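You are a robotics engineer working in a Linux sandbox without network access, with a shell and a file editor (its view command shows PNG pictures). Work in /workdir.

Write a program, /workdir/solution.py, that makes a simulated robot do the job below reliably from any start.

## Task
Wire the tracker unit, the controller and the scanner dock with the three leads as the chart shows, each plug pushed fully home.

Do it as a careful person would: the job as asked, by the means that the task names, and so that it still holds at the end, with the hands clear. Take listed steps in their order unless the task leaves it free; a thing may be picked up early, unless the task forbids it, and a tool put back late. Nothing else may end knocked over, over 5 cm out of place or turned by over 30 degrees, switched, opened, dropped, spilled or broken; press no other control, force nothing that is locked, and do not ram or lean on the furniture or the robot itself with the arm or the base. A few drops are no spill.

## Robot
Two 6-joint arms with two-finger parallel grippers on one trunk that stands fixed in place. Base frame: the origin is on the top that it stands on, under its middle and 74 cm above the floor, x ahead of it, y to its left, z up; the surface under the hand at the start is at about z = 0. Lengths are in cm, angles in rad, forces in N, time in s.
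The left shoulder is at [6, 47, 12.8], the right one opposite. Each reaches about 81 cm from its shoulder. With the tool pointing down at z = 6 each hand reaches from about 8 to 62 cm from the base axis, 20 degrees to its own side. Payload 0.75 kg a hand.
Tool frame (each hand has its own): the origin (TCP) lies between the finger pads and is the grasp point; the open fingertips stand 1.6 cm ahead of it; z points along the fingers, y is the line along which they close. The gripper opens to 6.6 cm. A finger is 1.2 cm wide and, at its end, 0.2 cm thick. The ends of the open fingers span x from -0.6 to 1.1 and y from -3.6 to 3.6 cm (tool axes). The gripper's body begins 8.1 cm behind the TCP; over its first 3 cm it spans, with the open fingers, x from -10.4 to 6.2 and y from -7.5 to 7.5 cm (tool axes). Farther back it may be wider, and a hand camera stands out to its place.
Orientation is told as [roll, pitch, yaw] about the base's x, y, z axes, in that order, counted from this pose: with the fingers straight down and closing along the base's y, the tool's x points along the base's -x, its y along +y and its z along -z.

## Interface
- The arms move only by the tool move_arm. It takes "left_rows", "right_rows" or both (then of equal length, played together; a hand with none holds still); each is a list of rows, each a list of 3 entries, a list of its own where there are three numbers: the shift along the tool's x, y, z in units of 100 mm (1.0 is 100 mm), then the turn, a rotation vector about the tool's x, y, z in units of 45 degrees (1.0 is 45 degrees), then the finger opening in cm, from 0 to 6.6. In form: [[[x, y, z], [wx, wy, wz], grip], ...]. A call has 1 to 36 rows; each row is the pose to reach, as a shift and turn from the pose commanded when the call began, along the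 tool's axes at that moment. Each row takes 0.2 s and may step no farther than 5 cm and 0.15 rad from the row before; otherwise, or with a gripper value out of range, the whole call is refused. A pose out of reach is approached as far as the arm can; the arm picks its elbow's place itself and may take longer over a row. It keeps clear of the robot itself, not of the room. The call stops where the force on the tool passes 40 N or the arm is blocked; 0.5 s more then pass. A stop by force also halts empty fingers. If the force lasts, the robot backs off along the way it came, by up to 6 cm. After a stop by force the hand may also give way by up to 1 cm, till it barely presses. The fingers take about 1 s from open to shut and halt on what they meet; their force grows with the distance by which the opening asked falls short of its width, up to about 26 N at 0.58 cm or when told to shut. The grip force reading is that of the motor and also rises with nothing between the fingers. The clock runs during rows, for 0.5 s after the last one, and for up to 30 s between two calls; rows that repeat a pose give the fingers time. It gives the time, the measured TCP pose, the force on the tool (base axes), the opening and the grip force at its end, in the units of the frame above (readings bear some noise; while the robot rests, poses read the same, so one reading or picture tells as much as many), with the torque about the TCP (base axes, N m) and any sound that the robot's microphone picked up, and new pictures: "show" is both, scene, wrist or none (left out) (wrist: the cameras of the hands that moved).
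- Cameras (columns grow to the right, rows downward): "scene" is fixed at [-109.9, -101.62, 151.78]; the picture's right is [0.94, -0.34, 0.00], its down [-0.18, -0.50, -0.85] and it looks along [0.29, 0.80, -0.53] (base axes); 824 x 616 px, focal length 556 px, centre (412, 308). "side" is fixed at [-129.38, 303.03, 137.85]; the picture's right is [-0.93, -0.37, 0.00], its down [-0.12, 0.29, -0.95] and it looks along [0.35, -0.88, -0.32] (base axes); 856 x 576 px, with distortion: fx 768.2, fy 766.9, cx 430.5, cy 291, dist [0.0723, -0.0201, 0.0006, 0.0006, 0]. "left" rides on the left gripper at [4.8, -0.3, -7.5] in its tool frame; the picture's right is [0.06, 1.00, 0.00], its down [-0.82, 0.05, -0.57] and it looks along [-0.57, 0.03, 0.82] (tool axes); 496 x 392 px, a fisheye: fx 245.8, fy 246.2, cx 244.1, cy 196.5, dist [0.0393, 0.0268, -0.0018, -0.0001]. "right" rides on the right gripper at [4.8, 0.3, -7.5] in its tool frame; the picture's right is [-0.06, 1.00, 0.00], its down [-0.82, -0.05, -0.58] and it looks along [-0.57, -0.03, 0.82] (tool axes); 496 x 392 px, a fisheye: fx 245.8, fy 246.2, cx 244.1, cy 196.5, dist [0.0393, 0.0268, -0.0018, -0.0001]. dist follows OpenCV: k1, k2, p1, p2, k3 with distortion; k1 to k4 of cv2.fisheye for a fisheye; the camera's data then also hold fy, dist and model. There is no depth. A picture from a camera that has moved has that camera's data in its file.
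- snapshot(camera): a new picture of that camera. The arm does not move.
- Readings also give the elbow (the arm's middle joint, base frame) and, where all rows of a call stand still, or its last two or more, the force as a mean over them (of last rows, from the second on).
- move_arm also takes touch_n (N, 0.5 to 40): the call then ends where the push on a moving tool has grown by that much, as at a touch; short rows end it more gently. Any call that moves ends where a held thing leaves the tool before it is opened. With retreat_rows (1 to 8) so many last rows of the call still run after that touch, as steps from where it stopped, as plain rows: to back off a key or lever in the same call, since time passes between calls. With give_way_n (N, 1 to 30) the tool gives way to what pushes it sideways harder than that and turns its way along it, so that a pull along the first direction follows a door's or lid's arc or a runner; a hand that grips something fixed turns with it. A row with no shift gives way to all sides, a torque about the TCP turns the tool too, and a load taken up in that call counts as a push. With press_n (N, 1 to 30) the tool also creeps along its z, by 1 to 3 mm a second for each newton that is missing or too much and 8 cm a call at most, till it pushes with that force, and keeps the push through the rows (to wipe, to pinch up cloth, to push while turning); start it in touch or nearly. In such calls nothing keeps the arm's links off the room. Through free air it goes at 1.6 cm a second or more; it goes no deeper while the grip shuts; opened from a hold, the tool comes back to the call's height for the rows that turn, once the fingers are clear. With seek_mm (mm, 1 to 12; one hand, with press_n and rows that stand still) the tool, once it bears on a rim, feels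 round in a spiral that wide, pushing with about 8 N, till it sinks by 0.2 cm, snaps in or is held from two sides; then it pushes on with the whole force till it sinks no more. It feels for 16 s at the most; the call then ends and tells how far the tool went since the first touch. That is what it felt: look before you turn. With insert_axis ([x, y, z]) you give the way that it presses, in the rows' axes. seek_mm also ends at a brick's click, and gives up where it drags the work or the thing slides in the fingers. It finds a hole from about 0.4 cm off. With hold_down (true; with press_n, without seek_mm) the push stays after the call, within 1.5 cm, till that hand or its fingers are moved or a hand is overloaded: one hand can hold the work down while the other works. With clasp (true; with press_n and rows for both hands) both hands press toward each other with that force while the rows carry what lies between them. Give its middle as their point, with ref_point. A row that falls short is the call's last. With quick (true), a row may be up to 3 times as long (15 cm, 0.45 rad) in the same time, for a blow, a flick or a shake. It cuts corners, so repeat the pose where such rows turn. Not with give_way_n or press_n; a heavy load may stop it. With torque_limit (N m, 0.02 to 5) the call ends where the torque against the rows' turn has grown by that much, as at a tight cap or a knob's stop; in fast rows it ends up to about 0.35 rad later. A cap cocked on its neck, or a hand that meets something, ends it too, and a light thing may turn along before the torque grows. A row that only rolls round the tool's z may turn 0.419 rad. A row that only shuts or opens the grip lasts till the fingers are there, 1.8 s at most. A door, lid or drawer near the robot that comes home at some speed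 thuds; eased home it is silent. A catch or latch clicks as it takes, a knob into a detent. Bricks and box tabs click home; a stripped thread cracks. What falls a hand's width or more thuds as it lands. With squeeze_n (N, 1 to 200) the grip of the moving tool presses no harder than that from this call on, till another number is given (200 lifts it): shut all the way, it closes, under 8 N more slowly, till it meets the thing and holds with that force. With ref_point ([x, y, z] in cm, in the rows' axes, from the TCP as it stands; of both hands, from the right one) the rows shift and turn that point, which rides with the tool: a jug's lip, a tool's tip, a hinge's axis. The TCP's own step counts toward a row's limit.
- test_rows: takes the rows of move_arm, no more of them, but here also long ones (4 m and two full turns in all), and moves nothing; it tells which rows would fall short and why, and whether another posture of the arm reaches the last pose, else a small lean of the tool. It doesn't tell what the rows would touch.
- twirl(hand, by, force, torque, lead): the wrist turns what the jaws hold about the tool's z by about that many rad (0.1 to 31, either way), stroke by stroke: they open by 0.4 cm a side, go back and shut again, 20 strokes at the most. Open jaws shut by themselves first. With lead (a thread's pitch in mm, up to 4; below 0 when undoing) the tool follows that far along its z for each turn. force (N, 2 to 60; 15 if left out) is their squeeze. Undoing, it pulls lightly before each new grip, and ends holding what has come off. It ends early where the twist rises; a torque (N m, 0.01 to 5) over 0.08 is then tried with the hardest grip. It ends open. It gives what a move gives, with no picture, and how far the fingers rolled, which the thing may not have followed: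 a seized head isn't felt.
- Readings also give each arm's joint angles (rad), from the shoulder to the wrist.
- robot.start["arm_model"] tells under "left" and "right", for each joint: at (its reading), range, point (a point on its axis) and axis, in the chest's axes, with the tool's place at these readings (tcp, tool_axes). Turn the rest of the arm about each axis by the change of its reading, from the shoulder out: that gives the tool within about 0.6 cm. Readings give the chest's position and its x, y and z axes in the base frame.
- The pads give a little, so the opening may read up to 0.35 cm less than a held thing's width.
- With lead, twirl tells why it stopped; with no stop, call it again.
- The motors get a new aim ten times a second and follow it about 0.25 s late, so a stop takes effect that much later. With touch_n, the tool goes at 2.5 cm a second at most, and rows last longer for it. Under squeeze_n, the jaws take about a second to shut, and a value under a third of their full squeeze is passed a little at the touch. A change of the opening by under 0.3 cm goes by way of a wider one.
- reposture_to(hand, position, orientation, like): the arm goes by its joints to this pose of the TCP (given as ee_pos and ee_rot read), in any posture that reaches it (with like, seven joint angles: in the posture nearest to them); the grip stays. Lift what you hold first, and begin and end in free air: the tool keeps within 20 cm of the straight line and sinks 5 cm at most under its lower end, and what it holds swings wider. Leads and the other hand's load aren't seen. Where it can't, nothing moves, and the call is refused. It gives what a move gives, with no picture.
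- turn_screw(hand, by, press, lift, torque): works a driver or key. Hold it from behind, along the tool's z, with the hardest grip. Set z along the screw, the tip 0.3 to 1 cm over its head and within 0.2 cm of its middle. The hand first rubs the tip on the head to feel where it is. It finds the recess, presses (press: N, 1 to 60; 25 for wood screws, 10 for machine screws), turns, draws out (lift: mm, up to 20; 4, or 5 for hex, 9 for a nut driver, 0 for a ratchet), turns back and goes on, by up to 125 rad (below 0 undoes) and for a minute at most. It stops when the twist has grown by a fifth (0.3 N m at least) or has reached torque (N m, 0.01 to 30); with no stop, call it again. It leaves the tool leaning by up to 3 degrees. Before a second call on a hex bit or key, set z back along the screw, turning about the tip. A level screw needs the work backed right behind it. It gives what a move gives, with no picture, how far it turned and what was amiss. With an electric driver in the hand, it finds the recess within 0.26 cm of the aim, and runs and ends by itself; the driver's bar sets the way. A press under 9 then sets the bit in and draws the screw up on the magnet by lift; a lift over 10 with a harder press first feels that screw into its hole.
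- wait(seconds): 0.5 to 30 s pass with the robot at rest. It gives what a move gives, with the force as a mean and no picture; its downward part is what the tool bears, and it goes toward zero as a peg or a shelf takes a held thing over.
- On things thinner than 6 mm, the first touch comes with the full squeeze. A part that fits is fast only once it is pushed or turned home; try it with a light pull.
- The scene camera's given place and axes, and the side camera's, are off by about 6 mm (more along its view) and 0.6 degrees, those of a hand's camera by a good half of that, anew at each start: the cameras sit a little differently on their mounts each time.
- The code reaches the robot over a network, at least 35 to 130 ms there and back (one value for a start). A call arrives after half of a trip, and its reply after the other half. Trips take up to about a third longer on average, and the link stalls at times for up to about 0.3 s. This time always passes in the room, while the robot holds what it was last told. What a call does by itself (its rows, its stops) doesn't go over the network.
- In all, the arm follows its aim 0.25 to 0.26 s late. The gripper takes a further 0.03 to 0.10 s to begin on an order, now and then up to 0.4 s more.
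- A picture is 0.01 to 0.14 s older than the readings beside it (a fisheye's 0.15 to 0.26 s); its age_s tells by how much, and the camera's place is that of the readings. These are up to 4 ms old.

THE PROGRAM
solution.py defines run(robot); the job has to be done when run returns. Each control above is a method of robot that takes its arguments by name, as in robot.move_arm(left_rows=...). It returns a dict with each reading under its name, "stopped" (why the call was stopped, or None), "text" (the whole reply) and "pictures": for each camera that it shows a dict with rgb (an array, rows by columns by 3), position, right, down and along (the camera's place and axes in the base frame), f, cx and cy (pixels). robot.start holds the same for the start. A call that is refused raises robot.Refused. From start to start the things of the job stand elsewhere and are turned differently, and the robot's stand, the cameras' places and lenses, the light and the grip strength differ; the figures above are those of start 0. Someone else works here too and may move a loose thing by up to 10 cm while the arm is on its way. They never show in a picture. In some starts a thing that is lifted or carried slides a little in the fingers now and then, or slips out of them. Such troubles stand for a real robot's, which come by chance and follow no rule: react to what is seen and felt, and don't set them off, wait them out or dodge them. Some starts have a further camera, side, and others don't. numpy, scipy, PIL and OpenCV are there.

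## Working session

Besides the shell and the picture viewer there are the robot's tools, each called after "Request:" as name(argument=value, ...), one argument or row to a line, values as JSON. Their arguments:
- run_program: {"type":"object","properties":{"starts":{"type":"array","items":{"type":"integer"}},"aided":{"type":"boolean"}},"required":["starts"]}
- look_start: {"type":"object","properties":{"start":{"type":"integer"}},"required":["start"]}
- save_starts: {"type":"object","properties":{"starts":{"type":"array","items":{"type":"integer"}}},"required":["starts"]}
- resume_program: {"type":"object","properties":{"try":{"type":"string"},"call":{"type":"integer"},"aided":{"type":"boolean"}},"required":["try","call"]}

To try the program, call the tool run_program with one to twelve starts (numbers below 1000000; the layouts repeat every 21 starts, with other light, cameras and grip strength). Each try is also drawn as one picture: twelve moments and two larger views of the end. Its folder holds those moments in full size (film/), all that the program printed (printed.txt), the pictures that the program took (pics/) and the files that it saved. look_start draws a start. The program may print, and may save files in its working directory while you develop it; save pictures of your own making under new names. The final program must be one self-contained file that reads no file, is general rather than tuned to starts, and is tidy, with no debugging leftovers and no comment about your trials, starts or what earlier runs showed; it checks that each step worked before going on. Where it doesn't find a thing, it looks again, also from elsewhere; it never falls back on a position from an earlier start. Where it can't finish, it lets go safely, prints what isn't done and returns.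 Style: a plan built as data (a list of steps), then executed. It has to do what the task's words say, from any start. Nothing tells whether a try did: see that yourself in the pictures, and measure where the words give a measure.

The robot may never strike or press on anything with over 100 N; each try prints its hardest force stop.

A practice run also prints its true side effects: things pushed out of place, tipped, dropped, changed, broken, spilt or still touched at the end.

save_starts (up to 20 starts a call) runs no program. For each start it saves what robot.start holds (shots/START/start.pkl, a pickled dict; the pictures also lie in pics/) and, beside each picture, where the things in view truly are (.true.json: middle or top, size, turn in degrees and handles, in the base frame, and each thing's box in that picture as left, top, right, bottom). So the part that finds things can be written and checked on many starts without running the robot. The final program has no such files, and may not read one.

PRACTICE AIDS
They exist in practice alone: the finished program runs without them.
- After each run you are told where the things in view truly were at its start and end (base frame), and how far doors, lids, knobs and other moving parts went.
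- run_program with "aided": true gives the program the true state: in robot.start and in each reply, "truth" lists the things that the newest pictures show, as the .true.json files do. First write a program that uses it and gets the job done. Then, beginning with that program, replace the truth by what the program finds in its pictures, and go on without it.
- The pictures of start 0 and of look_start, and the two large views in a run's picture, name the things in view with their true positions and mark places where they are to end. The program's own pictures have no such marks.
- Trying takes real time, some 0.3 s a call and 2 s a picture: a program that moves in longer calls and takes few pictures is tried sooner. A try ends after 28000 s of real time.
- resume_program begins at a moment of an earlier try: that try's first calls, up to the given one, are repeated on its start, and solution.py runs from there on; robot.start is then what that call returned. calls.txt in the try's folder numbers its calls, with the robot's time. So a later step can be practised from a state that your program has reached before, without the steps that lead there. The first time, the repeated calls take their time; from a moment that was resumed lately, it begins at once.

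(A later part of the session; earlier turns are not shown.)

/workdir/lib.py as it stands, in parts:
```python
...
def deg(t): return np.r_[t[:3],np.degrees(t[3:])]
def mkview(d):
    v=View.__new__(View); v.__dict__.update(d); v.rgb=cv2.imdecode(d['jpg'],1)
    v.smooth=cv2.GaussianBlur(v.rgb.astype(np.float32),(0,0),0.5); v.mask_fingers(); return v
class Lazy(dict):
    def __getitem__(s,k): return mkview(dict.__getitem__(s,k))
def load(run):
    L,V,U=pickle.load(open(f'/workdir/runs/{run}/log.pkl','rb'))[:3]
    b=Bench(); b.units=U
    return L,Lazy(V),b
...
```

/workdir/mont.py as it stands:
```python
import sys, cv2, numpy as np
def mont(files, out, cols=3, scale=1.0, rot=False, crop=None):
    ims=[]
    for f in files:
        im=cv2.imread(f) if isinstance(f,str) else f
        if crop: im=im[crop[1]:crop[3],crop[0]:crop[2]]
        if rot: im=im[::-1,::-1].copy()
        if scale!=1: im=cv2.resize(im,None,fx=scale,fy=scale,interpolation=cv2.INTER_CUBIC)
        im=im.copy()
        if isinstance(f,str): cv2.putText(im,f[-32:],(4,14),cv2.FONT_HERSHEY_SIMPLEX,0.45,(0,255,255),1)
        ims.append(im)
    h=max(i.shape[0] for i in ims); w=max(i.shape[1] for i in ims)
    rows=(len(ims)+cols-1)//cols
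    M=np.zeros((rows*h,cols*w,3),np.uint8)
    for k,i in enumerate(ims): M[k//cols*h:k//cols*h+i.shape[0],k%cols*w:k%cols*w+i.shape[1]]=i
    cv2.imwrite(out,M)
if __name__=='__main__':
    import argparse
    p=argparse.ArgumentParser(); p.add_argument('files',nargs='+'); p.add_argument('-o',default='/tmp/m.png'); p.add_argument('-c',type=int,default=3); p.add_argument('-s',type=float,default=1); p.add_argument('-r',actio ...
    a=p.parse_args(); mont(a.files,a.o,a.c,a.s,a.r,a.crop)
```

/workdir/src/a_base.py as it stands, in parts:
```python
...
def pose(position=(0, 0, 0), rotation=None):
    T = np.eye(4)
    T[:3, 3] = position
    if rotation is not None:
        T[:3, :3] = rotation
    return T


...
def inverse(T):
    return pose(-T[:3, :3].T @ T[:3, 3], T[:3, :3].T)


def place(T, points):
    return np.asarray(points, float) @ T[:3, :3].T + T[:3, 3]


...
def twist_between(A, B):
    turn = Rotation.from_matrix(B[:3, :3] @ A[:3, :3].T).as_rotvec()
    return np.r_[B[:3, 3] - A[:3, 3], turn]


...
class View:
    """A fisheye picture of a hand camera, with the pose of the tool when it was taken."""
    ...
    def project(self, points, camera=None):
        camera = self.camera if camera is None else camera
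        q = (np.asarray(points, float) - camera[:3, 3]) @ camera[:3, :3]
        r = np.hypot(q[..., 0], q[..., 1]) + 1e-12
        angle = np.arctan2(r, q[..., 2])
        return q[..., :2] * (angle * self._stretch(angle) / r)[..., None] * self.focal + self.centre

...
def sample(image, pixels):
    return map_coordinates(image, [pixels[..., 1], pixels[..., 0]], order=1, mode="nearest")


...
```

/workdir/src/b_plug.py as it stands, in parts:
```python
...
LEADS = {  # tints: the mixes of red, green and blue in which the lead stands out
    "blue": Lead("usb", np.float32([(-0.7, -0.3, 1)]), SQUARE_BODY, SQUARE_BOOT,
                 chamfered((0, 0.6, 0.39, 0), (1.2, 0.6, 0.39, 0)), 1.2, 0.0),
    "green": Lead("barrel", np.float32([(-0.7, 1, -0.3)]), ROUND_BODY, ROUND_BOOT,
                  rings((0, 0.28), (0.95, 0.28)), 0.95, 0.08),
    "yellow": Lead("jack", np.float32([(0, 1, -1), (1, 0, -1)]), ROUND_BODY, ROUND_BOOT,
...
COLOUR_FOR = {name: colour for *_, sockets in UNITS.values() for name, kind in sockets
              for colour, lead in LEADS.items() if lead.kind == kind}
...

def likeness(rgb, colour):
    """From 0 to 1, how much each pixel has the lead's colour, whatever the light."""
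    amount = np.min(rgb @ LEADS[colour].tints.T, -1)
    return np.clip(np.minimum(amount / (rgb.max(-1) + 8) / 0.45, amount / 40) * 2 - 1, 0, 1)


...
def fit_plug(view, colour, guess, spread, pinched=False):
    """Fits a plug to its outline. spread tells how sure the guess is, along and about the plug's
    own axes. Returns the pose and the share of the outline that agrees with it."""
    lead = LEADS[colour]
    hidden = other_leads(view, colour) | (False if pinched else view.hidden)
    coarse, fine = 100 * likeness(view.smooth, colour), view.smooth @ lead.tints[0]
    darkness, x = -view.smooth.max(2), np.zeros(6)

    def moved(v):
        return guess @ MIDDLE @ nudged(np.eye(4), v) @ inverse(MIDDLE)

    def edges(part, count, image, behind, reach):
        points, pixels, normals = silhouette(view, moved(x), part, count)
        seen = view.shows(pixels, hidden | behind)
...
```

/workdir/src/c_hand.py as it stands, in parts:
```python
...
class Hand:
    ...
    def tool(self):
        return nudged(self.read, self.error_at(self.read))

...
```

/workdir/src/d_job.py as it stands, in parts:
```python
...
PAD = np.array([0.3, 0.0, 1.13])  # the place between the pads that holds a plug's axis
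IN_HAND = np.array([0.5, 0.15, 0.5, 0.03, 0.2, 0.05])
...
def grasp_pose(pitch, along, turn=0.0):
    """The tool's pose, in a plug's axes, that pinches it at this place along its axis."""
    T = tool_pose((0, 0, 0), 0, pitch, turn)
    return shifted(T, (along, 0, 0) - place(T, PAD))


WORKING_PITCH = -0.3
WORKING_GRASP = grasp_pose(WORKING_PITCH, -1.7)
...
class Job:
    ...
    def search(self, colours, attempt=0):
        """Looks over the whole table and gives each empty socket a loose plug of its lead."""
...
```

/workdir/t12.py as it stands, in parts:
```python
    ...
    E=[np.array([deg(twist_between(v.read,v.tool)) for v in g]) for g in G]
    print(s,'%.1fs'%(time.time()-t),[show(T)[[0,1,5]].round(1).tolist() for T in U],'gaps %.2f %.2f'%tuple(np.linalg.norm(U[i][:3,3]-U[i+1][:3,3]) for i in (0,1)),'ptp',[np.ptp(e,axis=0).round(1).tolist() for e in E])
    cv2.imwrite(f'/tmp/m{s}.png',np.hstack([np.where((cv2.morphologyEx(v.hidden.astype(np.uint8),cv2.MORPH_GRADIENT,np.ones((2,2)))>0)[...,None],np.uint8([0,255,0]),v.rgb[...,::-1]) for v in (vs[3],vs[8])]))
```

```bash
cd /workdir && cat lib.py; cat /tmp/x.py; cat src/dbg.py; cat tr.sh; cat mk.sh; ls runs | tail -30
```

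```text
import pickle, sys, os
for f in ('a_base','b_plug','b_chart','c_hand','d_job'):
    exec(compile(open(f'/workdir/src/{f}.py').read(),f,'exec'))
from mont import mont
np.set_printoptions(precision=3, suppress=True, linewidth=200)
def show(T): return np.r_[T[:3,3],np.degrees(Rotation.from_matrix(T[:3,:3]).as_euler('xyz'))]
def showt(T): return np.r_[T[:3,3],np.degrees(Rotation.from_matrix(T[:3,:3]@FINGERS_DOWN).as_euler('xyz'))]
def deg(t): return np.r_[t[:3],np.degrees(t[3:])]
def mkview(d):
    v=View.__new__(View); v.__dict__.update(d); v.rgb=cv2.imdecode(d['jpg'],1)
    v.smooth=cv2.GaussianBlur(v.rgb.astype(np.float32),(0,0),0.5); v.mask_fingers(); return v
class Lazy(dict):
    def __getitem__(s,k): return mkview(dict.__getitem__(s,k))
def load(run):
    L,V,U=pickle.load(open(f'/workdir/runs/{run}/log.pkl','rb'))[:3]
    b=Bench(); b.units=U
    return L,Lazy(V),b
def draw(v,pts,c=None,S=4,size=120):
    P=[v.project(p) for p in pts]
    if c is None: c=P[0].mean(0).astype(int)
    im=cv2.resize(cv2.getRectSubPix(v.rgb[...,::-1].copy(),(size,size),(float(c[0])-.5,float(c[1])-.5)),None,fx=S,fy=S,interpolation=cv2.INTER_CUBIC)
    for p,col in zip(P,[(0,0,255),(255,255,0),(255,0,255),(0,255,0)]*3):
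        for q in p: cv2.circle(im,tuple(np.round((q-c+size/2+.5)*S-.5).astype(int)),1,col,-1)
    return im
import sys; sys.path.insert(0,'/workdir')
from lib import *
L,V,b=load('035_start75')
rows=[]
for f in (lambda v:v.rgb[...,::-1], lambda v:np.dstack([255*likeness(v.smooth,'green')]*3), lambda v: np.dstack([np.clip(2*(v.smooth@LEADS['green'].tints[0]),0,255)]*3), lambda v: np.dstack([255*other_leads(v,'green')]*3)):
    row=[]
    for k in (60,68,70,490,492,503):
        v=V[k]; c=v.project(place(v.tool,PAD))
        row.append(cv2.resize(cv2.getRectSubPix(np.ascontiguousarray(f(v)).astype(np.uint8),(110,120),(float(c[0]),float(c[1]))),None,fx=3,fy=3,interpolation=cv2.INTER_CUBIC)[::-1,::-1])
    rows.append(np.hstack(row))
cv2.imwrite('/tmp/a.png',np.vstack(rows))


import pickle, time, functools, traceback
np.set_printoptions(precision=2, suppress=True, linewidth=200)
def show(T): return np.r_[T[:3,3],np.degrees(Rotation.from_matrix(T[:3,:3]).as_euler('xyz'))]
def showt(T): return np.r_[T[:3,3],np.degrees(lean_of(T))]
def deg(t): return np.r_[t[:3],np.degrees(t[3:])]
TR=open('trace.txt','w'); LOG=[]; VIEWS={}; JOB=[]
def ncall(): return len(LOG)
def tr(*a): print('%4d'%ncall(),*a,file=TR,flush=True)
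class Logged:
    def __init__(s, robot): s.r=robot; s.start=robot.start; s.Refused=robot.Refused; s.last=robot.start
    def __getattr__(s, n):
        f=getattr(s.r,n)
        def g(**k):
            try: r=f(**k)
            except s.r.Refused as e:
                LOG.append((n,k,str(e))); tr('REFUSED',n,e); raise
            LOG.append((n,k,{a:b for a,b in r.items() if a!='pictures'}))
            if n=='move_arm':
                s.last=r
                if r.get('heard'): tr('   SOUND',r['heard'])
                if r['stopped']: tr('   STOPPED',r['stopped'])
                for l in r['text'].split('\n'):
                    if 'out of reach' in l: tr('   ',l[:60],'...',l[-90:])
            return r
        return g
def wrap(cls,name,post=None,pre=None):
    f=getattr(cls,name)
    def g(self,*a,**k):
        if pre: pre(self,*a,**k)
        r=f(self,*a,**k)
        if post: post(self,r,*a,**k)
        return r
    setattr(cls,name,g)
PENDING=[]
def pack(n,v):
    d={k:x for k,x in v.__dict__.items() if k not in('rgb','smooth','hidden')}
    d['jpg']=cv2.imencode('.jpg',v.rgb,[1,97])[1]; VIEWS[n]=d
def keep(h,v):
    v.hand=h.name; PENDING.append((ncall(),v))
    while len(PENDING)>(9 if ncall()<24 else 2): pack(*PENDING.pop(0))
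wrap(Hand,'snap',keep)
NLOC=[0]
wrap(Bench,'locate',lambda s,r,*a: NLOC.__setitem__(0,r))
QS=[0]; _fp=fit_plug
def fit_plug(*a,**k):
    r=_fp(*a,**k); QS[0]=r[1]; return r
def force(j): 
    l=j.hand.robot.last; return np.array(l.get(j.hand.name+'_mean force',l[j.hand.name+'_ft_force']))
wrap(Job,'survey',lambda j,r: tr('units',[show(T)[[0,1,5]] for T in j.bench.units.values()],[show(h.mount)[:3] for h in j.hands]))
wrap(Job,'read_chart',lambda j,r: tr('wiring',j.wiring))
wrap(Job,'search',lambda j,r,*a: tr('search',a[1:],{n:show(T)[[0,1,5]] for n,T in j.seen.items() if n not in j.bench.plugged}))
wrap(Job,'connect',pre=lambda j,n,*a,**k: tr('===== connect',n,a,k,'t=%.0f'%j.hand.robot.last['time_s']))
wrap(Job,'check',pre=lambda j,n: tr('===== check',n))
wrap(Job,'let_go',pre=lambda j,n: tr('===== let_go',n,traceback.format_exc().split('\n')[-2]))
wrap(Job,'nearest_plug',lambda j,r,*a: tr('  plug',None if r is None else show(r),'loc',NLOC[0],'tool',showt(j.hand.tool)))
def trg(j,g,n,*a):
    if g is None: tr(' grasp none',a)
    else: tr(' grasp' if a else ' TOW',a,g.hand.name,showt(g.frame@g.tool),'along %.1f open %.1f room %.1f'%(place(g.tool,PAD)[0],g.opening,g.hand.room(g.frame@g.tool,g.opening)),None if g.spot is None else show(g.spot)[[0,1,5]])
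wrap(Job,'choose_grasp',trg); wrap(Job,'choose_tow',trg); wrap(Job,'choose_pull',lambda j,g,c,p: (tr(' PULL contact',p[:3,3]),trg(j,g,c)))
wrap(Job,'clear',pre=lambda j,n: tr('===== clear',n))
wrap(Hand,'from_foot',lambda h,r,v,p: tr('  from foot %.2f loc %d'%(r.min(initial=99),NLOC[0])))
wrap(Job,'centre',lambda j,r,n,tool,*a: tr('  centre',r,show(j.seen[n]),'q %.2f'%QS[0],'off',deg(twist_between(j.hand.tool,j.seen[n]@tool)),'F',force(j)))
wrap(Job,'pinch',lambda j,r,*a: tr('  pinch',j.hand.gap,showt(j.hand.tool),force(j)))
wrap(Job,'see_held',lambda j,t,n: tr('  held q %.2f loc %d pad'%(QS[0],NLOC[0]),place(inverse(j.hold),PAD),'rot',show(WORKING_GRASP@j.hold)[4:],'tip',t,show(inverse(j.bench.socket(n))@j.seen[n])[4:],'F',force(j),j.hand.gap))
wrap(Job,'push',pre=lambda j,n,st,*a: tr(' push',np.round(a[:2],2),np.array(a[2:])))
wrap(Job,'depth_short',lambda j,r,n: tr('  short',r if r is None else round(r,2),'q %.2f loc %d'%(QS[0],NLOC[0]),show(inverse(j.bench.socket(n))@j.seen[n])))
wrap(Job,'lay_down',lambda j,r,*a: tr('  laid',showt(j.hand.tool),force(j)))
wrap(Job,'__init__',lambda j,r,*a: JOB.append(j))
_run=run
def run(robot):
    robot=Logged(robot)
    try: _run(robot)
    finally:
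        while PENDING: pack(*PENDING.pop(0))
        pickle.dump((LOG,VIEWS,JOB[0].bench.units),open('log.pkl','wb'))
# sh tr.sh run [pattern of section]  : brief trace, or the full section for a socket
if [ -z "$2" ]; then grep -v "push\|held q\|  plug \|centre True" runs/$1/trace.txt | cut -c1-170; else awk -v p="$2" '/=====/{on=index($0,p)} on' runs/$1/trace.txt | cut -c1-190; fi
cat src/a_base.py src/b_plug.py src/b_chart.py src/c_hand.py src/d_job.py > solution.py
if [ "$1" != clean ]; then cat src/dbg.py >> solution.py; fi
if [ -n "$2" ]; then cat src/$2.py >> solution.py; fi
python3 -m py_compile solution.py
028_start90
029_start69
030_start69
031_start69
032_start69
033_start110
033_start111
033_start60
033_start63
033_start64
033_start65
033_start66
033_start67
033_start69
033_start70
033_start71
033_start72
034_start67
035_start104
035_start67
035_start73
035_start74
035_start75
035_start76
035_start77
035_start78
035_start79
035_start80
035_start81
035_start82
```

```bash
cd /workdir && sed -n 286,372p src/d_job.py; grep -n "class View" -A75 src/a_base.py
```

```text
            sites = [(plug, *site) for site in (working if direct else anywhere).items()]
            for grasp in self.within_reach(self.grasp_options(hand, sites, direct), margin):
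                if direct and self.reaches(hand, plug @ grasp.tool, socket @ grasp.held):
                    return grasp
                if not direct:
                    spots = spots or self.free_spots(name, plug)
                    spot = self.choose_spot(spots, hand, plug @ grasp.tool, grasp.held)
                    if spot is not None:
                        return grasp._replace(spot=spot)
        return None

    def cable_grasps(self, pieces, start):
        """Ways to pinch a cable at one of its pieces, as near to a pose on it as may be."""
        sites = [(piece, 0, 0.2 * distance(piece, start)) for piece in pieces
                 if 2 < distance(piece, start) < 22]
        return self.within_reach(self.grasp_options(self.hand, sites, False), 1.2)

    def choose_tow(self, name):
        """The best way to pinch a plug's cable and draw the plug into the open."""
        hand, plug, colour = self.hand, self.seen[name], self.wiring[name]
        target = plug @ pose((-11, 0, 0))
        self.clutter[colour][:] = 0
        self.note_leads(self.look_down(target, hand.bearing(target[:3, 3])), colour)
        ways = [(spot - plug)[:3, 3] * (1, 1, 0) for spot in self.free_spots(name, plug)
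                if distance(spot, plug) > 7]
        for grasp in self.cable_grasps(cable_pieces(self.clutter[colour]), plug @ pose((-4, 0, 0))):
            slack = distance(grasp.frame, plug)
            ends = [pose(plug[:3, 3] + way + slack * unit_vectors(way), grasp.frame[:3, :3])
                    for way in ways]
            end = self.choose_spot(ends, hand, grasp.frame @ grasp.tool, grasp.held)
            if end is not None:
                return grasp._replace(spot=end)
        return None

    def choose_pull(self, name, contact):
        """The best way to draw a socket's cable away from its contact with the arm's foot,
        without drawing it taut."""
        hand, colour = self.hand, self.wiring[name]
        anchor = self.bench.socket(name) @ pose((-4.2, 0, 0))
        others = [other for other in LEADS if other != colour]
        pieces = [T for T in cable_pieces(self.clutter[colour]) if distance(T, anchor) > 10]
        outward = euler(0, 0, hand.bearing(contact[:3, 3]))[:, 0]
        for grasp in self.cable_grasps(pieces, contact):
            length = 1.0 + distance(anchor, contact) + distance(contact, grasp.frame)
            way = 7 * unit_vectors(toward(contact, grasp.frame) + 0.5 * outward)
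            ends = [shifted(grasp.frame, euler(0, 0, turn) @ way)
                    for turn in sorted(np.linspace(-0.6, 0.6, 9), key=abs)]
            ends = [shifted(end, toward(end, anchor) * max(0, distance(end, anchor) - length))
                    for end in ends]
            ends.sort(key=lambda end: self.littered(place(end, AROUND_FINGERS), others).round(2))
            end = self.choose_spot(ends, hand, grasp.frame @ grasp.tool, grasp.held)
            if end is not None:
                return grasp._replace(spot=end)
        raise Trouble("the lead cannot be drawn away from the arm's foot")

    # ---- moving plugs

    def approach(self, name, grasp):
        """Brings the open fingers down round the plug. False if it turns out to lie elsewhere."""
        hand, plug = grasp.hand, grasp.frame
        self.tried.append(plug @ grasp.tool)
        hand.travel(shifted(plug @ grasp.tool, (0, 0, 7)), grasp.opening)
        for height, limit in ((3, 6.0), (0.1, 4.0)):
            found = self.nearest_plug(name, self.look(), 14)
            if found is None:
                return False
            self.seen[name] = found
            goal = found @ grasp.tool
            if (apart(found, plug) > limit or not self.fits(goal, grasp.opening, 0.3)
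                    or not hand.reaches([goal], 0.2)):
                return False
            plug = found
            hand.settle(shifted(goal, (0, 0, height)), speed=1.5)
        return self.centre(name, grasp.tool, ON_TABLE)

    def centre(self, name, tool, spread):
        """Corrects the open fingers' place round the plug by sight, and keeps them off the table.
        Tells whether they stand right."""
        hand, rise = self.hand, 0.0
        for rounds_left in range(4, -1, -1):
            view = self.look()
            plug, share = fit_plug(view, self.wiring[name], self.seen[name], spread)
            if share < 0.5:
                return False
            self.seen[name] = lying(plug)
            miss = (self.seen[name] @ tool - view.tool)[:3, 3]
            if hand.rests_on_something:
174:class View:
175-    """A fisheye picture of a hand camera, with the pose of the tool when it was taken."""
176-
177-    def __init__(self, picture, read, gap):
178-        self.rgb = np.ascontiguousarray(picture["rgb"])
179-        self.smooth = cv2.GaussianBlur(self.rgb.astype(np.float32), (0, 0), 0.5)
180-        self.focal = np.array([picture["f"], picture["fy"]], float)
181-        self.centre = np.array([picture["cx"], picture["cy"]], float)
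182-        self.dist = np.array(picture["dist"], float)
183-        axes = np.array([picture["right"], picture["down"], picture["along"]], float).T
184-        camera = pose(picture["position"], Rotation.from_matrix(axes).as_matrix())
185-        self.mount = inverse(read) @ camera
186-        self.read, self.tool, self.gap = read, read, gap
187-        self.hidden = None
188-
189-    @property
190-    def camera(self):
191-        return self.tool @ self.mount
192-
193-    def _stretch(self, angle):
194-        a, k = np.minimum(angle ** 2, 2.5), self.dist
195-        return 1 + a * (k[0] + a * (k[1] + a * (k[2] + a * k[3])))
196-
197-    def project(self, points, camera=None):
198-        camera = self.camera if camera is None else camera
199-        q = (np.asarray(points, float) - camera[:3, 3]) @ camera[:3, :3]
200-        r = np.hypot(q[..., 0], q[..., 1]) + 1e-12
201-        angle = np.arctan2(r, q[..., 2])
202-        return q[..., :2] * (angle * self._stretch(angle) / r)[..., None] * self.focal + self.centre
203-
204-    def rays(self, pixels):
205-        m = (np.asarray(pixels, float) - self.centre) / self.focal
206-        angle = r = np.linalg.norm(m, axis=-1) + 1e-12
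207-        for _ in range(12):
208-            angle = r / self._stretch(angle)
209-        local = np.concatenate([m * (np.sin(angle) / r)[..., None], np.cos(angle)[..., None]], -1)
210-        return local @ self.camera[:3, :3].T
211-
212-    def at_height(self, pixels, z):
213-        rays, origin = self.rays(pixels), self.camera[:3, 3]
214-        return origin + rays * ((z - origin[2]) / np.minimum(rays[..., 2], -0.02))[..., None]
215-
216-    def mask_fingers(self):
217-        """Marks the pixels that show the fingers or lie outside the lens' circle."""
218-        mask = np.zeros(self.rgb.shape[:2], np.uint8)
219-        steps = np.linspace(0, 1, 8, endpoint=False)[:, None, None]
220-        outline = FINGER_OUTLINE + steps * (np.roll(FINGER_OUTLINE, -1, 0) - FINGER_OUTLINE)
221-        outline = outline.transpose(1, 0, 2).reshape(-1, 3) + [0, self.gap / 2, 0]
222-        for side in (1, -1):
223-            pixels = self.project(outline * [1, side, 1], self.mount)
224-            cv2.fillPoly(mask, [np.round(pixels).astype(np.int32)], 1)
225-        rows, columns = np.indices(mask.shape)
226-        mask[np.hypot(columns - self.centre[0], rows - self.centre[1]) > 280] = 1
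227-        self.hidden = cv2.dilate(mask, np.ones((7, 7), np.uint8)) > 0
228-
229-    def shows(self, pixels, hidden=None):
230-        hidden = self.hidden if hidden is None else hidden
231-        limit = np.array(hidden.shape[::-1]) - 1
232-        spot = np.clip(np.round(pixels), 0, limit).astype(int)
233-        inside = np.all((pixels > 3) & (pixels < limit - 3), -1)
234-        return inside & ~hidden[spot[..., 1], spot[..., 0]]
235-
236-
237-def sample(image, pixels):
238-    return map_coordinates(image, [pixels[..., 1], pixels[..., 0]], order=1, mode="nearest")
239-
240-
241-def trace_edges(image, pixels, normals, reach):
242-    """The places near the pixels where the image falls fastest along the normals, and how fast."""
243-    offsets = np.arange(-reach - 1, reach + 1.01, 0.5)
244-    across = pixels[:, None] + normals[:, None] * offsets[:, None]
245-    sideways = (normals[:, ::-1] * [1, -1])[:, None]
246-    profile = sum(sample(image, across + k * sideways) for k in (-1, 0, 1)) / 3
247-    fall, offsets = profile[:, :-2] - profile[:, 2:], offsets[1:-1]
248-    best = np.clip(np.argmax(fall * np.exp(-0.5 * (offsets / reach) ** 2), 1), 1, len(offsets) - 2)
249-    before, peak, after = (fall[np.arange(len(best)), best + k] for k in (-1, 0, 1))
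```

```bash
cd /workdir && sh tr.sh 035_start75 SENSOR | head -70; cat > /tmp/y.py <<'E'
import sys; sys.path.insert(0,'/workdir')
from lib import *
L,V,b=load('035_start75')
for k in (68,70,492):
    v=V[k]; T=v.tool@inverse(WORKING_GRASP)
    p=v.project(place(T,[(x,0,0.8) for x in np.linspace(-3,0.5,8)]))
    rgb=np.stack([sample(v.smooth[...,c],p) for c in range(3)],-1)
    print(k); print(np.c_[rgb,rgb@LEADS['green'].tints[0],likeness(rgb,'green')])
E
python3 /tmp/y.py; nproc
```

```text
  30 ===== connect SENSOR () {} t=60
  32   plug [19.76  1.73  0.59  0.    2.42 -6.02] loc 111 tool [21.04  1.63 12.99 -2.36 11.03 -1.65]
  34  grasp (0.8,) right [ 18.07   1.91   1.83   0.   -14.77  -6.02] along -1.7 open 4.0 room 3.9 None
  36   plug [19.85  1.8   0.69  0.    2.55 -6.81] loc 66 tool [ 17.78   2.58   8.71   0.71 -15.47  -6.09]
  41   plug [19.93  1.83  0.67 -0.    2.52 -7.1 ] loc 65 tool [ 18.33   1.86   4.81  -0.36 -14.78  -6.3 ]
  50   centre True [19.93  1.8   0.61  0.   -2.1  -6.58] q 0.94 off [ 0.01 -0.1   0.03 -0.29  0.22 -0.55] F [ 1.06  3.07 -0.88]
  51   pinch 1.43 [ 18.1    2.1    1.68   0.33 -19.35  -6.14] [ 0.6   2.62 -0.3 ]
  53   held q 1.00 loc 53 pad [-1.71 -0.01 -0.05] rot [-0.04  0.23] tip [-7.43  7.08 -3.54] [-2.27 -5.52] F [ 0.19 -0.36 -2.94] 1.43
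  56   held q 0.95 loc 144 pad [-1.66 -0.02  0.  ] rot [0.04 0.09] tip [-1.8   0.09  0.74] [1.38 0.13] F [0.67 1.3  1.69] 1.43
  58   held q 0.95 loc 142 pad [-1.66 -0.02  0.01] rot [0.29 0.13] tip [-1.36 -0.06 -0.01] [ 0.44 -0.21] F [-1.52 -4.24 -0.78] 1.43
  60   held q 0.95 loc 126 pad [-1.66 -0.02  0.01] rot [0.7  0.06] tip [-0.64 -0.06 -0.11] [ 0.66 -0.05] F [ 0.27  0.94 -0.73] 1.43
  62   held q 0.96 loc 134 pad [-1.65 -0.02  0.01] rot [0.65 0.01] tip [-0.58 -0.09  0.03] [-0.05 -0.12] F [ 0.    0.74 -1.07] 1.43
  62  push [0.3 1.5] [[0.   0.08]]
  64   held q 0.90 loc 118 pad [-1.63 -0.02 -0.01] rot [ 1.09 -0.13] tip [0.04 0.01 0.09] [0.67 0.09] F [-1.83  1.66 -1.7 ] 1.43
  64  push [0.3 4.5] [[0.   0.08]]
  66   held q 0.93 loc 116 pad [-1.63 -0.02 -0.01] rot [ 1.27 -0.08] tip [0.14 0.02 0.11] [0.99 0.15] F [-5.31 -1.85 -5.57] 1.43
  66  push [0.3 8. ] [[0.   0.08]]
  68   held q 0.94 loc 114 pad [-1.63 -0.02 -0.  ] rot [ 1.59 -0.28] tip [0.33 0.01 0.09] [ 1.26 -0.66] F [-8.   -2.23 -5.09] 1.43
  68  push [0.63 4.  ] [[0.01 0.09]]
  70 ===== let_go SENSOR <run_path>.Trouble: the plug is not seen in the fingers
  81   laid [ 18.4   -5.59  13.74  -0.59 -18.24   0.82] [ 0.29 -0.1  -2.55]
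 438 ===== connect SENSOR () {} t=633
 440   short None q 0.00 loc 166 [-8.   0.  -4.2  0.   0.   0. ]
 442   plug [ 20.24  -5.65   0.52   0.     1.6  -14.31] loc 63 tool [21.68 -5.86 13.63 -1.1  11.45  0.04]
 444  grasp (0.8,) right [ 18.58  -5.23   1.74   0.   -15.59 -14.31] along -1.7 open 4.0 room 5.0 None
 446   plug [ 20.3   -5.64   0.66   0.     2.38 -14.81] loc 64 tool [ 18.57  -5.18   8.71   0.87 -15.68 -13.94]
 451   plug [ 20.28  -5.63   0.72   0.     2.83 -14.81] loc 52 tool [ 18.7   -5.13   4.86   0.02 -14.88 -14.56]
 460   centre True [ 20.34  -5.64   0.72   0.    -1.48 -14.68] q 0.98 off [ 0.04  0.08  0.11 -0.26 -0.46 -0.01] F [ 1.25  4.92 -1.62]
 461   pinch 1.43 [ 18.55  -5.36   1.77  -0.14 -18.33 -14.83] [ 0.92  2.33 -0.4 ]
 463   held q 0.99 loc 35 pad [-1.68 -0.01 -0.13] rot [-0.06 -0.48] tip [-7.21 -0.55 -3.1 ] [ -1.79 -15.78] F [-0.04 -0.62 -3.09] 1.43
 466   held q 0.99 loc 100 pad [-1.67 -0.01 -0.14] rot [-0.24 -0.54] tip [-2.11  0.06  0.47] [-0.1  -0.19] F [0.04 1.2  1.51] 1.43
 468   held q 0.99 loc 89 pad [-1.68 -0.01 -0.13] rot [ 0.05 -0.44] tip [-1.19  0.09 -0.04] [0.39 0.74] F [ 0.52  0.44 -0.03] 1.43
 470   held q 0.96 loc 90 pad [-1.67 -0.01 -0.12] rot [ 0.26 -0.43] tip [-0.55  0.11 -0.12] [ 0.13 -0.13] F [ 0.44  1.24 -0.37] 1.43
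 472   held q 0.96 loc 94 pad [-1.67 -0.01 -0.12] rot [ 0.32 -0.46] tip [-0.51 -0.12 -0.14] [ 0.21 -0.2 ] F [ 0.25  1.34 -1.42] 1.43
 474   held q 0.99 loc 96 pad [-1.67 -0.01 -0.13] rot [ 0.28 -0.45] tip [-0.64 -0.12 -0.11] [0.09 0.12] F [-0.14 -0.05 -0.87] 1.43
 476   held q 1.00 loc 98 pad [-1.67 -0.01 -0.13] rot [ 0.09 -0.43] tip [-0.66  0.09  0.34] [-0.21  0.15] F [ 0.1   0.87 -0.71] 1.43
 476  push [0.3 1.5] [[0.   0.08]]
 478   held q 0.90 loc 94 pad [-1.63 -0.01 -0.17] rot [-1.27  0.02] tip [ 0.06 -0.02  0.1 ] [-1.49  0.56] F [-2.79 -1.31 -2.41] 1.43
 478  push [0.3 4.5] [[0.   0.08]]
 480   held q 0.94 loc 95 pad [-1.64 -0.01 -0.14] rot [-0.65 -0.06] tip [ 0.15 -0.01  0.09] [-0.73  0.62] F [-5.56 -1.96 -3.15] 1.43
 480  push [0.3 8. ] [[0.   0.08]]
 482   held q 0.92 loc 93 pad [-1.65 -0.01 -0.12] rot [-0.   -0.23] tip [ 0.34 -0.02  0.04] [-0.01  0.09] F [-6.79  1.65 -3.55] 1.43
 482  push [0.64 4.  ] [[-0.02  0.04]]
 484   held q 0.94 loc 93 pad [-1.63 -0.01 -0.15] rot [ 0.22 -0.41] tip [ 0.33 -0.01  0.1 ] [0.37 0.04] F [-5.8  -3.35 -2.86] 1.43
 484  push [0.63 7.  ] [[-0.02  0.04]]
 486   held q 0.94 loc 92 pad [-1.62 -0.01 -0.15] rot [ 0.68 -0.49] tip [ 0.36 -0.02  0.1 ] [ 1.05 -0.43] F [-9.63 -1.92  0.37] 1.43
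 486  push [ 0.66 10.  ] [[-0.02  0.04]]
 487    SOUND snap
 488   held q 0.85 loc 88 pad [-1.61 -0.01 -0.15] rot [ 1.01 -0.59] tip [ 0.81 -0.02  0.09] [ 1.03 -0.55] F [-9.64  1.03 -3.01] 1.43
 488  push [ 0.95 16.  ] [[-0.02  0.04]]
 490   held q 0.75 loc 81 pad [-1.63 -0.01 -0.12] rot [ 1.16 -0.38] tip [ 0.83 -0.01  0.04] [ 1.47 -0.23] F [-20.17  -5.3   -1.29] 1.43
 490  push [0.83 0.  ] [[-0.02  0.04]]
 492 ===== let_go SENSOR <run_path>.Trouble: the plug is not seen in the fingers
 494 ===== connect SENSOR () {} t=716
 496   short 0.06 q 1.00 loc 171 [-0.08  0.01  0.02 -0.79  4.91 -0.5 ]
 497   short 0.07 q 0.98 loc 173 [-0.1   0.01  0.05 -0.73  4.95 -0.58]
 501   centre True [28.21 -5.45  5.07  0.    0.94 -0.06] q 1.00 off [-0.02 -0.03  0.16  0.44 -3.81  0.54] F [1.74 3.51 0.45]
 502   pinch 1.44 [ 26.5   -5.41   6.08  -0.41 -12.44  -0.48] [ 2.39  4.07 -0.2 ]
 503 ===== let_go SENSOR <run_path>.Trouble: the plug is not seen in the fingers
 505 ===== connect SENSOR () {} t=728
 507   short 0.08 q 1.00 loc 174 [-0.13  0.03  0.06 -0.72  4.63 -1.47]
 508   short 0.09 q 0.99 loc 173 [-0.14  0.03  0.07  0.    4.76 -1.4 ]
 516   centre True [28.21 -5.44  5.06  0.    0.18 -0.93] q 0.97 off [-0.04 -0.12 -0.02 -0.24  0.13  0.12] F [ 0.43  0.3  -2.45]
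 517   pinch 1.45 [ 26.5   -5.4    6.33  -0.13 -17.14  -1.24] [ 0.66 -0.49 -1.11]
 518   held q 0.80 loc 98 pad [-1.57 -0.01  0.03] rot [ 0.38 -1.  ] tip [ 0.8  -0.01  0.11] [ 0.4 -2.4] F [ 0.66 -0.49 -1.11] 1.45
 518  push [0.95 4.  ] [[-0.01  0.11]]
 520   held q 0.81 loc 83 pad [-1.59 -0.02  0.05] rot [ 0.31 -0.84] tip [ 0.81 -0.02  0.1 ] [0.13 0.43] F [-3.39  1.56 -0.12] 1.45
 520  push [0.95 7.  ] [[-0.01  0.11]]
 522   held q 0.81 loc 91 pad [-1.59 -0.01  0.05] rot [ 0.33 -0.75] tip [ 0.82 -0.01  0.1 ] [0.15 0.32] F [-8.46  1.44 -0.26] 1.45
 522  push [ 0.95 10.  ] [[-0.01  0.11]]
68
[[ 49.838 114.889  62.906  61.131   1.   ]
 [ 59.13  104.82   64.5    44.079   0.736]
 [ 36.382  62.484  38.624  25.43    0.271]
 [ 10.989  35.907  15.909  23.442   0.172]
 [ 16.94   43.626  20.307  25.676   0.284]
 [  9.541  31.143  12.4    20.744   0.037]
 [ 16.423  16.53   13.611   0.951   0.   ]
 [ 18.666  21.557  19.557   2.624   0.   ]]
70
[[ 48.001 107.876  59.768  56.345   1.   ]
 [ 54.697  97.547  60.442  41.127   0.732]
 [ 32.26   58.641  34.825  25.612   0.281]
 [ 17.671  36.997  19.779  18.693   0.   ]
 [ 16.037  44.181  20.9    26.685   0.334]
 [ 10.016  30.839  12.184  20.173   0.009]
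 [ 14.512  16.368  14.874   1.747   0.   ]
 [ 17.428  21.592  16.855   4.336   0.   ]]
492
[[38.206 92.228 49.229 50.715  1.   ]
 [27.856 69.362 35.157 39.316  0.966]
 [10.513 38.536 15.797 26.438  0.322]
 [10.951 29.847 12.847 18.328  0.   ]
 [ 7.839 26.706 10.033 18.208  0.   ]
 [ 8.261 22.545 10.815 13.518  0.   ]
 [ 5.38  11.787  5.771  6.29   0.   ]
 [ 8.585  9.746  7.746  1.413  0.   ]]
2
```

```bash
cd /workdir && cp -r src old/src_035 && cat > /tmp/held.py <<'E'
import sys,re; sys.path.insert(0,'/workdir')
import lib
from lib import *
src=open('/workdir/src/b_plug.py').read()
def variant(floor):
    g=dict(vars(lib))
    s=src.replace('def likeness(rgb, colour):','def likeness(rgb, colour, floor=40):').replace('amount / 40)','amount / floor)').replace('100 * likeness(view.smooth, colour)','100 * likeness(view.smooth, colour, %s)'%floor)
    exec(s,g); return g['fit_plug']
FITS={f:variant(f) for f in (40,16)}
def items(run):
    name=None; hold=None; along=-1.7
    for l in open(f'/workdir/runs/{run}/trace.txt'):
        n=int(l[:4]); 
        m=re.search(r'===== (connect|check) (\S+( \w+)?)',l)
        if m: name=[k for k in COLOUR_FOR if (' '+k+' ') in l.replace('\n',' ')]; name=max(name,key=len)
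        m=re.search(r'grasp .* along (\S+)',l)
        if m: along=float(m.group(1))
        if ' short ' in l: along=-1.7
        if ' pinch ' in l: hold=inverse(grasp_pose(WORKING_PITCH,along))
        if 'held q' in l or 'not seen in the f' in l:
            yield n,COLOUR_FOR[name],hold,'not seen' in l
            if 'held q' in l:
                a=[np.array(x.split(),float) for x in re.findall(r'\[([^\]]*)\]',l)]
                R=WORKING_GRASP[:3,:3].T@Rotation.from_euler('xyz',np.radians([0,*a[1]])).as_matrix()
                hold=pose(PAD-R@a[0],R)
out=[]
for run in sys.argv[2:]:
    L,V,b=load(run)
    for n,c,hold,failed in items(run):
        if n not in V: continue
        v=V[n]; r=[]
        for f,fit in FITS.items():
            T,q=fit(v,c,v.tool@hold,IN_HAND,pinched=True); r.append((inverse(v.tool)@T,q))
        d=deg(twist_between(r[0][0],r[1][0]))
        out.append((run,n,c,failed,r[0][1],r[1][1],d))
        if failed or abs(r[0][1]-r[1][1])>0.1 or np.abs(d[:3]).max()>0.06 or min(r[0][1],r[1][1])<0.76: print(run,n,c,failed,'%.2f %.2f'%(r[0][1],r[1][1]),d,flush=True)
pickle.dump(out,open(sys.argv[1],'wb'))
q=np.array([o[4:6] for o in out]); print(len(q),q.mean(0),np.percentile(q,[0,1,5],axis=0))
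E
time python3 /tmp/held.py /tmp/h0.pkl 035_start75
```

```text
035_start75 70 green True 0.63 0.85 [ -0.243   0.027  -0.396  -0.249 -12.191  -0.751]
035_start75 127 blue False 0.68 0.86 [-0.04  -0.018 -0.112  0.329 -4.287  0.374]
035_start75 131 blue False 0.61 0.65 [ 0.012  0.012 -0.102 -0.453 -0.702 -0.014]
035_start75 133 blue False 0.64 0.56 [ 0.111  0.044  0.164 -1.544  7.916 -0.474]
035_start75 135 blue False 0.66 0.66 [ 0.076  0.031  0.143 -0.807  5.532 -0.462]
035_start75 165 green False 0.95 0.88 [ 0.067  0.005 -0.045 -0.145  3.44   0.296]
035_start75 169 green False 0.85 0.77 [ 0.062 -0.002 -0.016  0.081  4.608  0.406]
035_start75 171 green False 0.75 0.77 [-0.001  0.006 -0.007 -0.142 -0.103 -0.06 ]
035_start75 179 green False 0.84 0.74 [ 0.096  0.008 -0.053  0.263  4.914  0.26 ]
035_start75 181 green False 0.65 0.75 [-0.041 -0.003 -0.131  0.114 -2.163  0.06 ]
035_start75 183 green False 0.66 0.69 [-0.014 -0.006 -0.124 -0.009 -1.617  0.124]
035_start75 185 green False 0.71 0.68 [-0.006 -0.001 -0.075  0.431 -0.955 -0.088]
035_start75 187 green False 0.59 0.72 [ -0.274   0.047  -0.609  -0.31  -14.778  -1.038]
035_start75 189 green False 0.67 0.71 [-0.009  0.002 -0.061 -0.09  -0.871  0.013]
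035_start75 268 yellow False 0.81 0.75 [ 0.     0.001  0.002 -0.01   0.027 -0.014]
035_start75 270 yellow False 0.75 0.73 [ 0.001  0.002 -0.024  0.145 -0.242 -0.074]
035_start75 272 yellow False 0.71 0.59 [ 0.094 -0.002 -0.015  1.193  5.912 -0.638]
035_start75 274 yellow False 0.75 0.76 [-0.     0.002 -0.016 -0.112 -0.181 -0.024]
035_start75 333 blue False 0.76 0.76 [-0.     0.     0.004  0.025  0.035 -0.006]
035_start75 337 blue False 0.72 0.73 [ 0.007 -0.004 -0.019  0.263 -0.03  -0.004]
035_start75 339 blue False 0.72 0.72 [-0.001 -0.     0.002  0.071  0.006 -0.021]
035_start75 341 blue False 0.73 0.73 [ 0.     0.001 -0.    -0.069 -0.     0.001]
035_start75 343 blue False 0.64 0.68 [ 0.004 -0.01  -0.027 -0.09  -0.175  0.19 ]
035_start75 345 blue False 0.66 0.63 [ 0.     0.002 -0.001 -0.053  0.003 -0.023]
035_start75 407 yellow False 0.95 0.83 [ 0.07  -0.002 -0.037 -0.063  4.899  0.521]
035_start75 409 yellow False 0.89 0.88 [ 0.06  -0.002 -0.026 -0.351  4.684  0.582]
035_start75 413 yellow False 0.98 0.89 [ 0.061 -0.002 -0.03   0.078  3.848  0.379]
035_start75 415 yellow False 0.86 0.82 [ 0.066 -0.    -0.034  1.37   3.898 -0.072]
035_start75 417 yellow False 0.94 0.86 [ 0.067 -0.001 -0.042  1.471  4.456 -0.085]
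035_start75 419 yellow False 0.93 0.82 [ 0.073  0.002 -0.036  1.019  4.907  0.055]
035_start75 421 yellow False 0.91 0.81 [ 0.081  0.002 -0.046  0.8    5.178  0.175]
035_start75 425 yellow False 0.94 0.82 [ 0.081  0.007 -0.041  0.674  5.206  0.151]
035_start75 468 green False 0.99 0.89 [ 0.06   0.003 -0.045 -0.172  2.846  0.215]
035_start75 472 green False 0.98 0.84 [ 0.107  0.003 -0.094  0.159  4.409  0.292]
035_start75 478 green False 0.90 0.75 [ 0.035  0.017 -0.029  0.11   3.74   0.012]
035_start75 488 green False 0.51 0.69 [ -0.573   0.016  -0.833  -0.723 -23.85   -0.387]
035_start75 490 green False 0.51 0.51 [ -0.437   0.     -0.493  -0.617 -15.897   0.109]
035_start75 492 green True 0.56 0.59 [ -0.316   0.004  -0.653  -0.084 -16.089  -0.18 ]
035_start75 503 green True 0.46 0.53 [ -0.501  -0.073  -0.655  -0.073 -19.468   1.882]
035_start75 518 green False 0.54 0.66 [ -0.674   0.022  -0.843  -0.276 -27.738  -0.82 ]
035_start75 520 green False 0.51 0.55 [-0.181  0.088 -0.518 -0.571 -9.45  -1.321]
035_start75 522 green False 0.48 0.72 [ -0.554   0.056  -0.728  -0.475 -23.633  -1.467]
035_start75 524 green True 0.55 0.68 [ -0.721   0.06   -0.949  -0.296 -29.748  -1.724]
035_start75 533 green True 0.56 0.69 [ -0.289   0.042  -0.785   0.071 -18.499  -1.093]
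119 [0.833 0.842] [[0.462 0.505]
 [0.487 0.536]
 [0.549 0.623]]
real	0m14.374s
user	0m14.318s
sys	0m0.244s
```

```bash
cd /workdir && ls runs/035_start75 runs/035_start75/pics | head -30; ls runs/035_start75/pics | wc -l; for r in runs/03[35]*; do echo -n "$r $(ls $r/pics | wc -l); "; done; du -sh runs; df -h . | tail -1
```

```text
runs/035_start75:
calls.txt
film
film.png
log.pkl
pics
printed.txt
solution.py
trace.txt

runs/035_start75/pics:
000_left.json
000_left.png
000_right.json
000_right.png
000_scene.json
000_scene.png
000_side.json
000_side.png
004_left.json
004_left.png
006_left.json
006_left.png
009_left.json
009_left.png
011_left.json
011_left.png
015_right.json
015_right.png
018_right.json
410
runs/033_start110 344; runs/033_start111 360; runs/033_start60 360; runs/033_start63 362; runs/033_start64 340; runs/033_start65 350; runs/033_start66 338; runs/033_start67 362; runs/033_start69 350; runs/033_start70 340; runs/033_start71 328; runs/033_start72 382; runs/035_start104 328; runs/035_start67 348; runs/035_start73 312; runs/035_start74 316; runs/035_start75 410; runs/035_start76 308; runs/035_start77 372; runs/035_start78 344; runs/035_start79 344; runs/035_start80 328; runs/035_start81 352; runs/035_start82 398; 5.9G	runs
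/dev/vda        252G  7.5G   74G  10% /
```

```bash
cd /workdir && python3 - <<'E'
s=open('lib.py').read()
s=s.replace("""def mkview(d):
    v=View.__new__(View); v.__dict__.update(d); v.rgb=cv2.imdecode(d['jpg'],1)
""","""def mkview(d,png=None):
    v=View.__new__(View); v.__dict__.update(d); v.rgb=cv2.imdecode(d['jpg'],1)
    if png and os.path.exists(png):
        im=np.ascontiguousarray(cv2.imread(png)[...,::-1])
        if np.abs(im.astype(int)-v.rgb).mean()<4: v.rgb=im; v.png=True
""").replace("""return mkview(dict.__getitem__(s,k))""","""
        d=dict.__getitem__(s,k); return mkview(d,'/workdir/runs/%s/pics/%03d_%s.png'%(s.run,k,d.get('hand')))""").replace("    return L,Lazy(V),b","    V=Lazy(V); V.run=run\n    return L,V,b")
open('lib.py','w').write(s)
E
python3 - <<'E'
import sys; sys.path.insert(0,'/workdir')
from lib import *
L,V,b=load('035_start75')
print([ (k,hasattr(V[k],'png')) for k in list(V)[::12]])
E
ls runs/035_start75/pics | sed -n 9,60p | grep png | tr '\n' ' '
```

```text
[(3, False), (30, False), (66, False), (111, False), (135, False), (171, False), (200, False), (248, False), (272, False), (313, False), (337, False), (383, False), (415, False), (440, False), (476, False), (503, False), (533, False)]
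004_left.png 006_left.png 009_left.png 011_left.png 015_right.png 018_right.png 020_right.png 023_right.png 027_left.png 029_left.png 032_left.png 036_right.png 038_right.png 041_right.png 045_right.png 051_right.png 057_right.png 061_right.png 065_right.png 068_right.png 071_right.png 073_right.png 076_right.png 078_right.png 081_right.png 083_right.png 
```

```bash
cd /workdir && python3 - <<'E'
s=open('lib.py').read()
s=s.replace("'/workdir/runs/%s/pics/%03d_%s.png'%(s.run,k,d.get('hand'))","s.png.get(k)").replace("V.run=run","V.png=dict(zip(sorted(V),sorted([f for f in glob.glob(f'/workdir/runs/{run}/pics/*.png') if '/000_' not in f],key=lambda f:int(f.split('/')[-1].split('_')[0]))))").replace("import pickle,","import glob, pickle,")
open('lib.py','w').write(s)
E
python3 - <<'E'
import sys; sys.path.insert(0,'/workdir')
from lib import *
L,V,b=load('035_start75')
print(len(V),len(V.png),[ (k,hasattr(V[k],'png')) for k in list(V)[::12]])
E
time python3 /tmp/held.py /tmp/h0.pkl 035_start75
```

```text
201 201 [(3, True), (30, True), (66, True), (111, True), (135, True), (171, True), (200, True), (248, True), (272, True), (313, True), (337, True), (383, True), (415, True), (440, True), (476, True), (503, True), (533, True)]
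035_start75 70 green True 0.61 0.90 [ -0.249   0.016  -0.372  -0.422 -12.136  -0.508]
035_start75 187 green False 0.64 0.82 [ -0.233   0.05   -0.522  -0.457 -13.382  -1.094]
035_start75 189 green False 0.65 0.88 [ -0.241   0.046  -0.52   -0.401 -13.587  -1.037]
035_start75 274 yellow False 0.75 0.81 [-0.001  0.     0.004 -0.005  0.005  0.001]
035_start75 345 blue False 0.74 0.74 [ 0.     0.    -0.001 -0.028 -0.007  0.004]
035_start75 409 yellow False 0.97 0.73 [ 0.033 -0.003  0.     0.277  3.933  0.298]
035_start75 413 yellow False 0.99 0.88 [ 0.034 -0.003  0.001 -0.552  3.933  0.569]
035_start75 419 yellow False 0.94 0.84 [ 0.063 -0.    -0.032  0.88   4.352  0.122]
035_start75 421 yellow False 0.93 0.80 [ 0.065 -0.001 -0.032  0.52   4.606  0.262]
035_start75 425 yellow False 0.92 0.74 [ 0.057  0.    -0.02   0.707  4.907  0.218]
035_start75 490 green False 0.60 0.80 [ -0.226  -0.003  -0.376   0.541 -11.713  -0.498]
035_start75 492 green True 0.62 0.78 [ -0.269   0.006  -0.497   0.109 -14.004  -0.437]
035_start75 503 green True 0.51 0.79 [ -0.474   0.074  -0.89   -0.021 -24.646  -1.921]
035_start75 518 green False 0.61 0.80 [ -0.24    0.029  -0.441  -0.628 -12.696  -0.538]
035_start75 520 green False 0.61 0.80 [ -0.191   0.014  -0.314   0.018 -10.29   -0.577]
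035_start75 522 green False 0.56 0.81 [ -0.478   0.053  -0.655  -0.792 -21.508  -1.245]
035_start75 524 green True 0.52 0.83 [ -0.665   0.019  -0.833  -0.468 -27.389  -0.616]
035_start75 533 green True 0.39 0.81 [ -0.79    0.016  -1.178   0.581 -34.687  -1.073]
119 [0.883 0.9  ] [[0.392 0.729]
 [0.509 0.737]
 [0.606 0.779]]
real	0m18.322s
user	0m18.082s
sys	0m0.388s
```

```bash
cd /workdir && python3 - <<'E'
s=open('/tmp/held.py').read()
s=s.replace("def variant(floor):","def variant(floor,fine=False):").replace("    exec(s,g)","    if fine: s=s.replace('(16, 12, 8, 5, 3, 2, 1.5, 1.5)','(2,2,1.5,1.5)')\n    exec(s,g)")
s=s.replace("FITS={f:variant(f) for f in (40,16)}","FITS={40:variant(40),16:variant(16),25:variant(25),0:variant(40,True)}")
s=s[:s.index("        d=deg(twist")]+"""        out.append((run,n,c,failed,r,hold))
pickle.dump(out,open(sys.argv[1],'wb'))
"""
open('/tmp/held2.py','w').write(s)
E
cd runs; export OMP_NUM_THREADS=1 OPENBLAS_NUM_THREADS=1; (python3 /tmp/held2.py /tmp/h1.pkl 033_* & python3 /tmp/held2.py /tmp/h2.pkl 035_*; wait)
```

```text
(no output)
```

```bash
cd /workdir && cat > /tmp/h3.py <<'E'
import sys; sys.path.insert(0,'/workdir')
from lib import *
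O=pickle.load(open('/tmp/h1.pkl','rb'))+pickle.load(open('/tmp/h2.pkl','rb'))
q=np.array([[x[1] for x in o[4]] for o in O]); print(len(q))
P=[0,0.2,1,5,25,50]
for n,c in (('40',[0]),('16',[1]),('25',[2]),('fine',[3]),('40+16',[0,1]),('40+fine',[0,3]),('25+fine',[2,3]),('all',[0,1,2,3])):
    print('%8s'%n,np.percentile(q[:,c].max(1),P))
for o,qq in zip(O,q):
    if min(qq[0],max(qq[0],qq[3]))<0.74 or qq.max()-qq[0]>0.1:
        print(o[:4],qq,deg(twist_between(o[4][0][0],o[4][3][0])))
print('fine wins but differs')
for o,qq in zip(O,q):
    d=deg(twist_between(o[4][0][0],o[4][3][0]))
    if qq[3]>qq[0]>0.7 and (np.abs(d[:3]).max()>0.05 or abs(d[4])>2): print(o[:4],qq,d)
E
python3 /tmp/h3.py
```

```text
2371
      40 [0.392 0.604 0.814 0.892 0.948 0.99 ]
      16 [0.729 0.777 0.824 0.887 0.958 0.99 ]
      25 [0.574 0.76  0.842 0.895 0.951 0.99 ]
    fine [0.742 0.786 0.826 0.887 0.948 0.989]
   40+16 [0.737 0.793 0.832 0.896 0.958 0.99 ]
 40+fine [0.747 0.791 0.83  0.895 0.95  0.99 ]
 25+fine [0.747 0.786 0.842 0.895 0.958 0.99 ]
     all [0.747 0.794 0.844 0.897 0.959 1.   ]
('033_start64', 335, 'yellow', False) [0.884 1.    0.905 0.853] [-0.     0.     0.001 -0.002 -0.005 -0.001]
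('033_start64', 337, 'yellow', False) [0.874 0.989 0.926 0.863] [-0.     0.     0.    -0.001 -0.001  0.   ]
('033_start64', 339, 'yellow', False) [0.874 1.    0.895 0.895] [ 0.     0.    -0.     0.001  0.002 -0.001]
('033_start67', 487, 'yellow', False) [0.876 0.99  0.918 0.876] [ 0.    -0.    -0.     0.     0.007  0.004]
('035_start75', 70, 'green', True) [0.609 0.896 0.906 0.906] [ -0.249   0.017  -0.372  -0.418 -12.136  -0.513]
('035_start75', 187, 'green', False) [0.641 0.825 0.856 0.804] [ -0.233   0.05   -0.523  -0.447 -13.378  -1.099]
('035_start75', 189, 'green', False) [0.652 0.876 0.887 0.856] [ -0.242   0.046  -0.521  -0.387 -13.607  -1.038]
('035_start75', 345, 'blue', False) [0.737 0.737 0.598 0.747] [ 0.     0.    -0.002 -0.043 -0.011  0.007]
('035_start75', 490, 'green', False) [0.598 0.8   0.8   0.8  ] [ -0.226  -0.003  -0.376   0.544 -11.706  -0.498]
('035_start75', 492, 'green', True) [0.615 0.779 0.681 0.779] [ -0.269   0.006  -0.497   0.104 -14.001  -0.429]
('035_start75', 503, 'green', True) [0.506 0.794 0.574 0.794] [ -0.48    0.073  -0.882  -0.093 -24.703  -1.869]
('035_start75', 518, 'green', False) [0.606 0.802 0.602 0.792] [ -0.24    0.029  -0.441  -0.627 -12.694  -0.535]
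('035_start75', 520, 'green', False) [0.606 0.802 0.811 0.802] [ -0.191   0.014  -0.314   0.022 -10.291  -0.574]
('035_start75', 522, 'green', False) [0.562 0.811 0.811 0.811] [ -0.478   0.053  -0.654  -0.792 -21.504  -1.236]
('035_start75', 524, 'green', True) [0.522 0.832 0.811 0.821] [ -0.665   0.019  -0.834  -0.456 -27.399  -0.615]
('035_start75', 533, 'green', True) [0.392 0.806 0.806 0.794] [ -0.794   0.016  -1.178   0.265 -34.756  -0.909]
fine wins but differs
('035_start75', 482, 'green', False) [0.895 0.938 0.938 0.938] [-0.001  0.003 -0.052 -0.226 -0.527  0.044]
```

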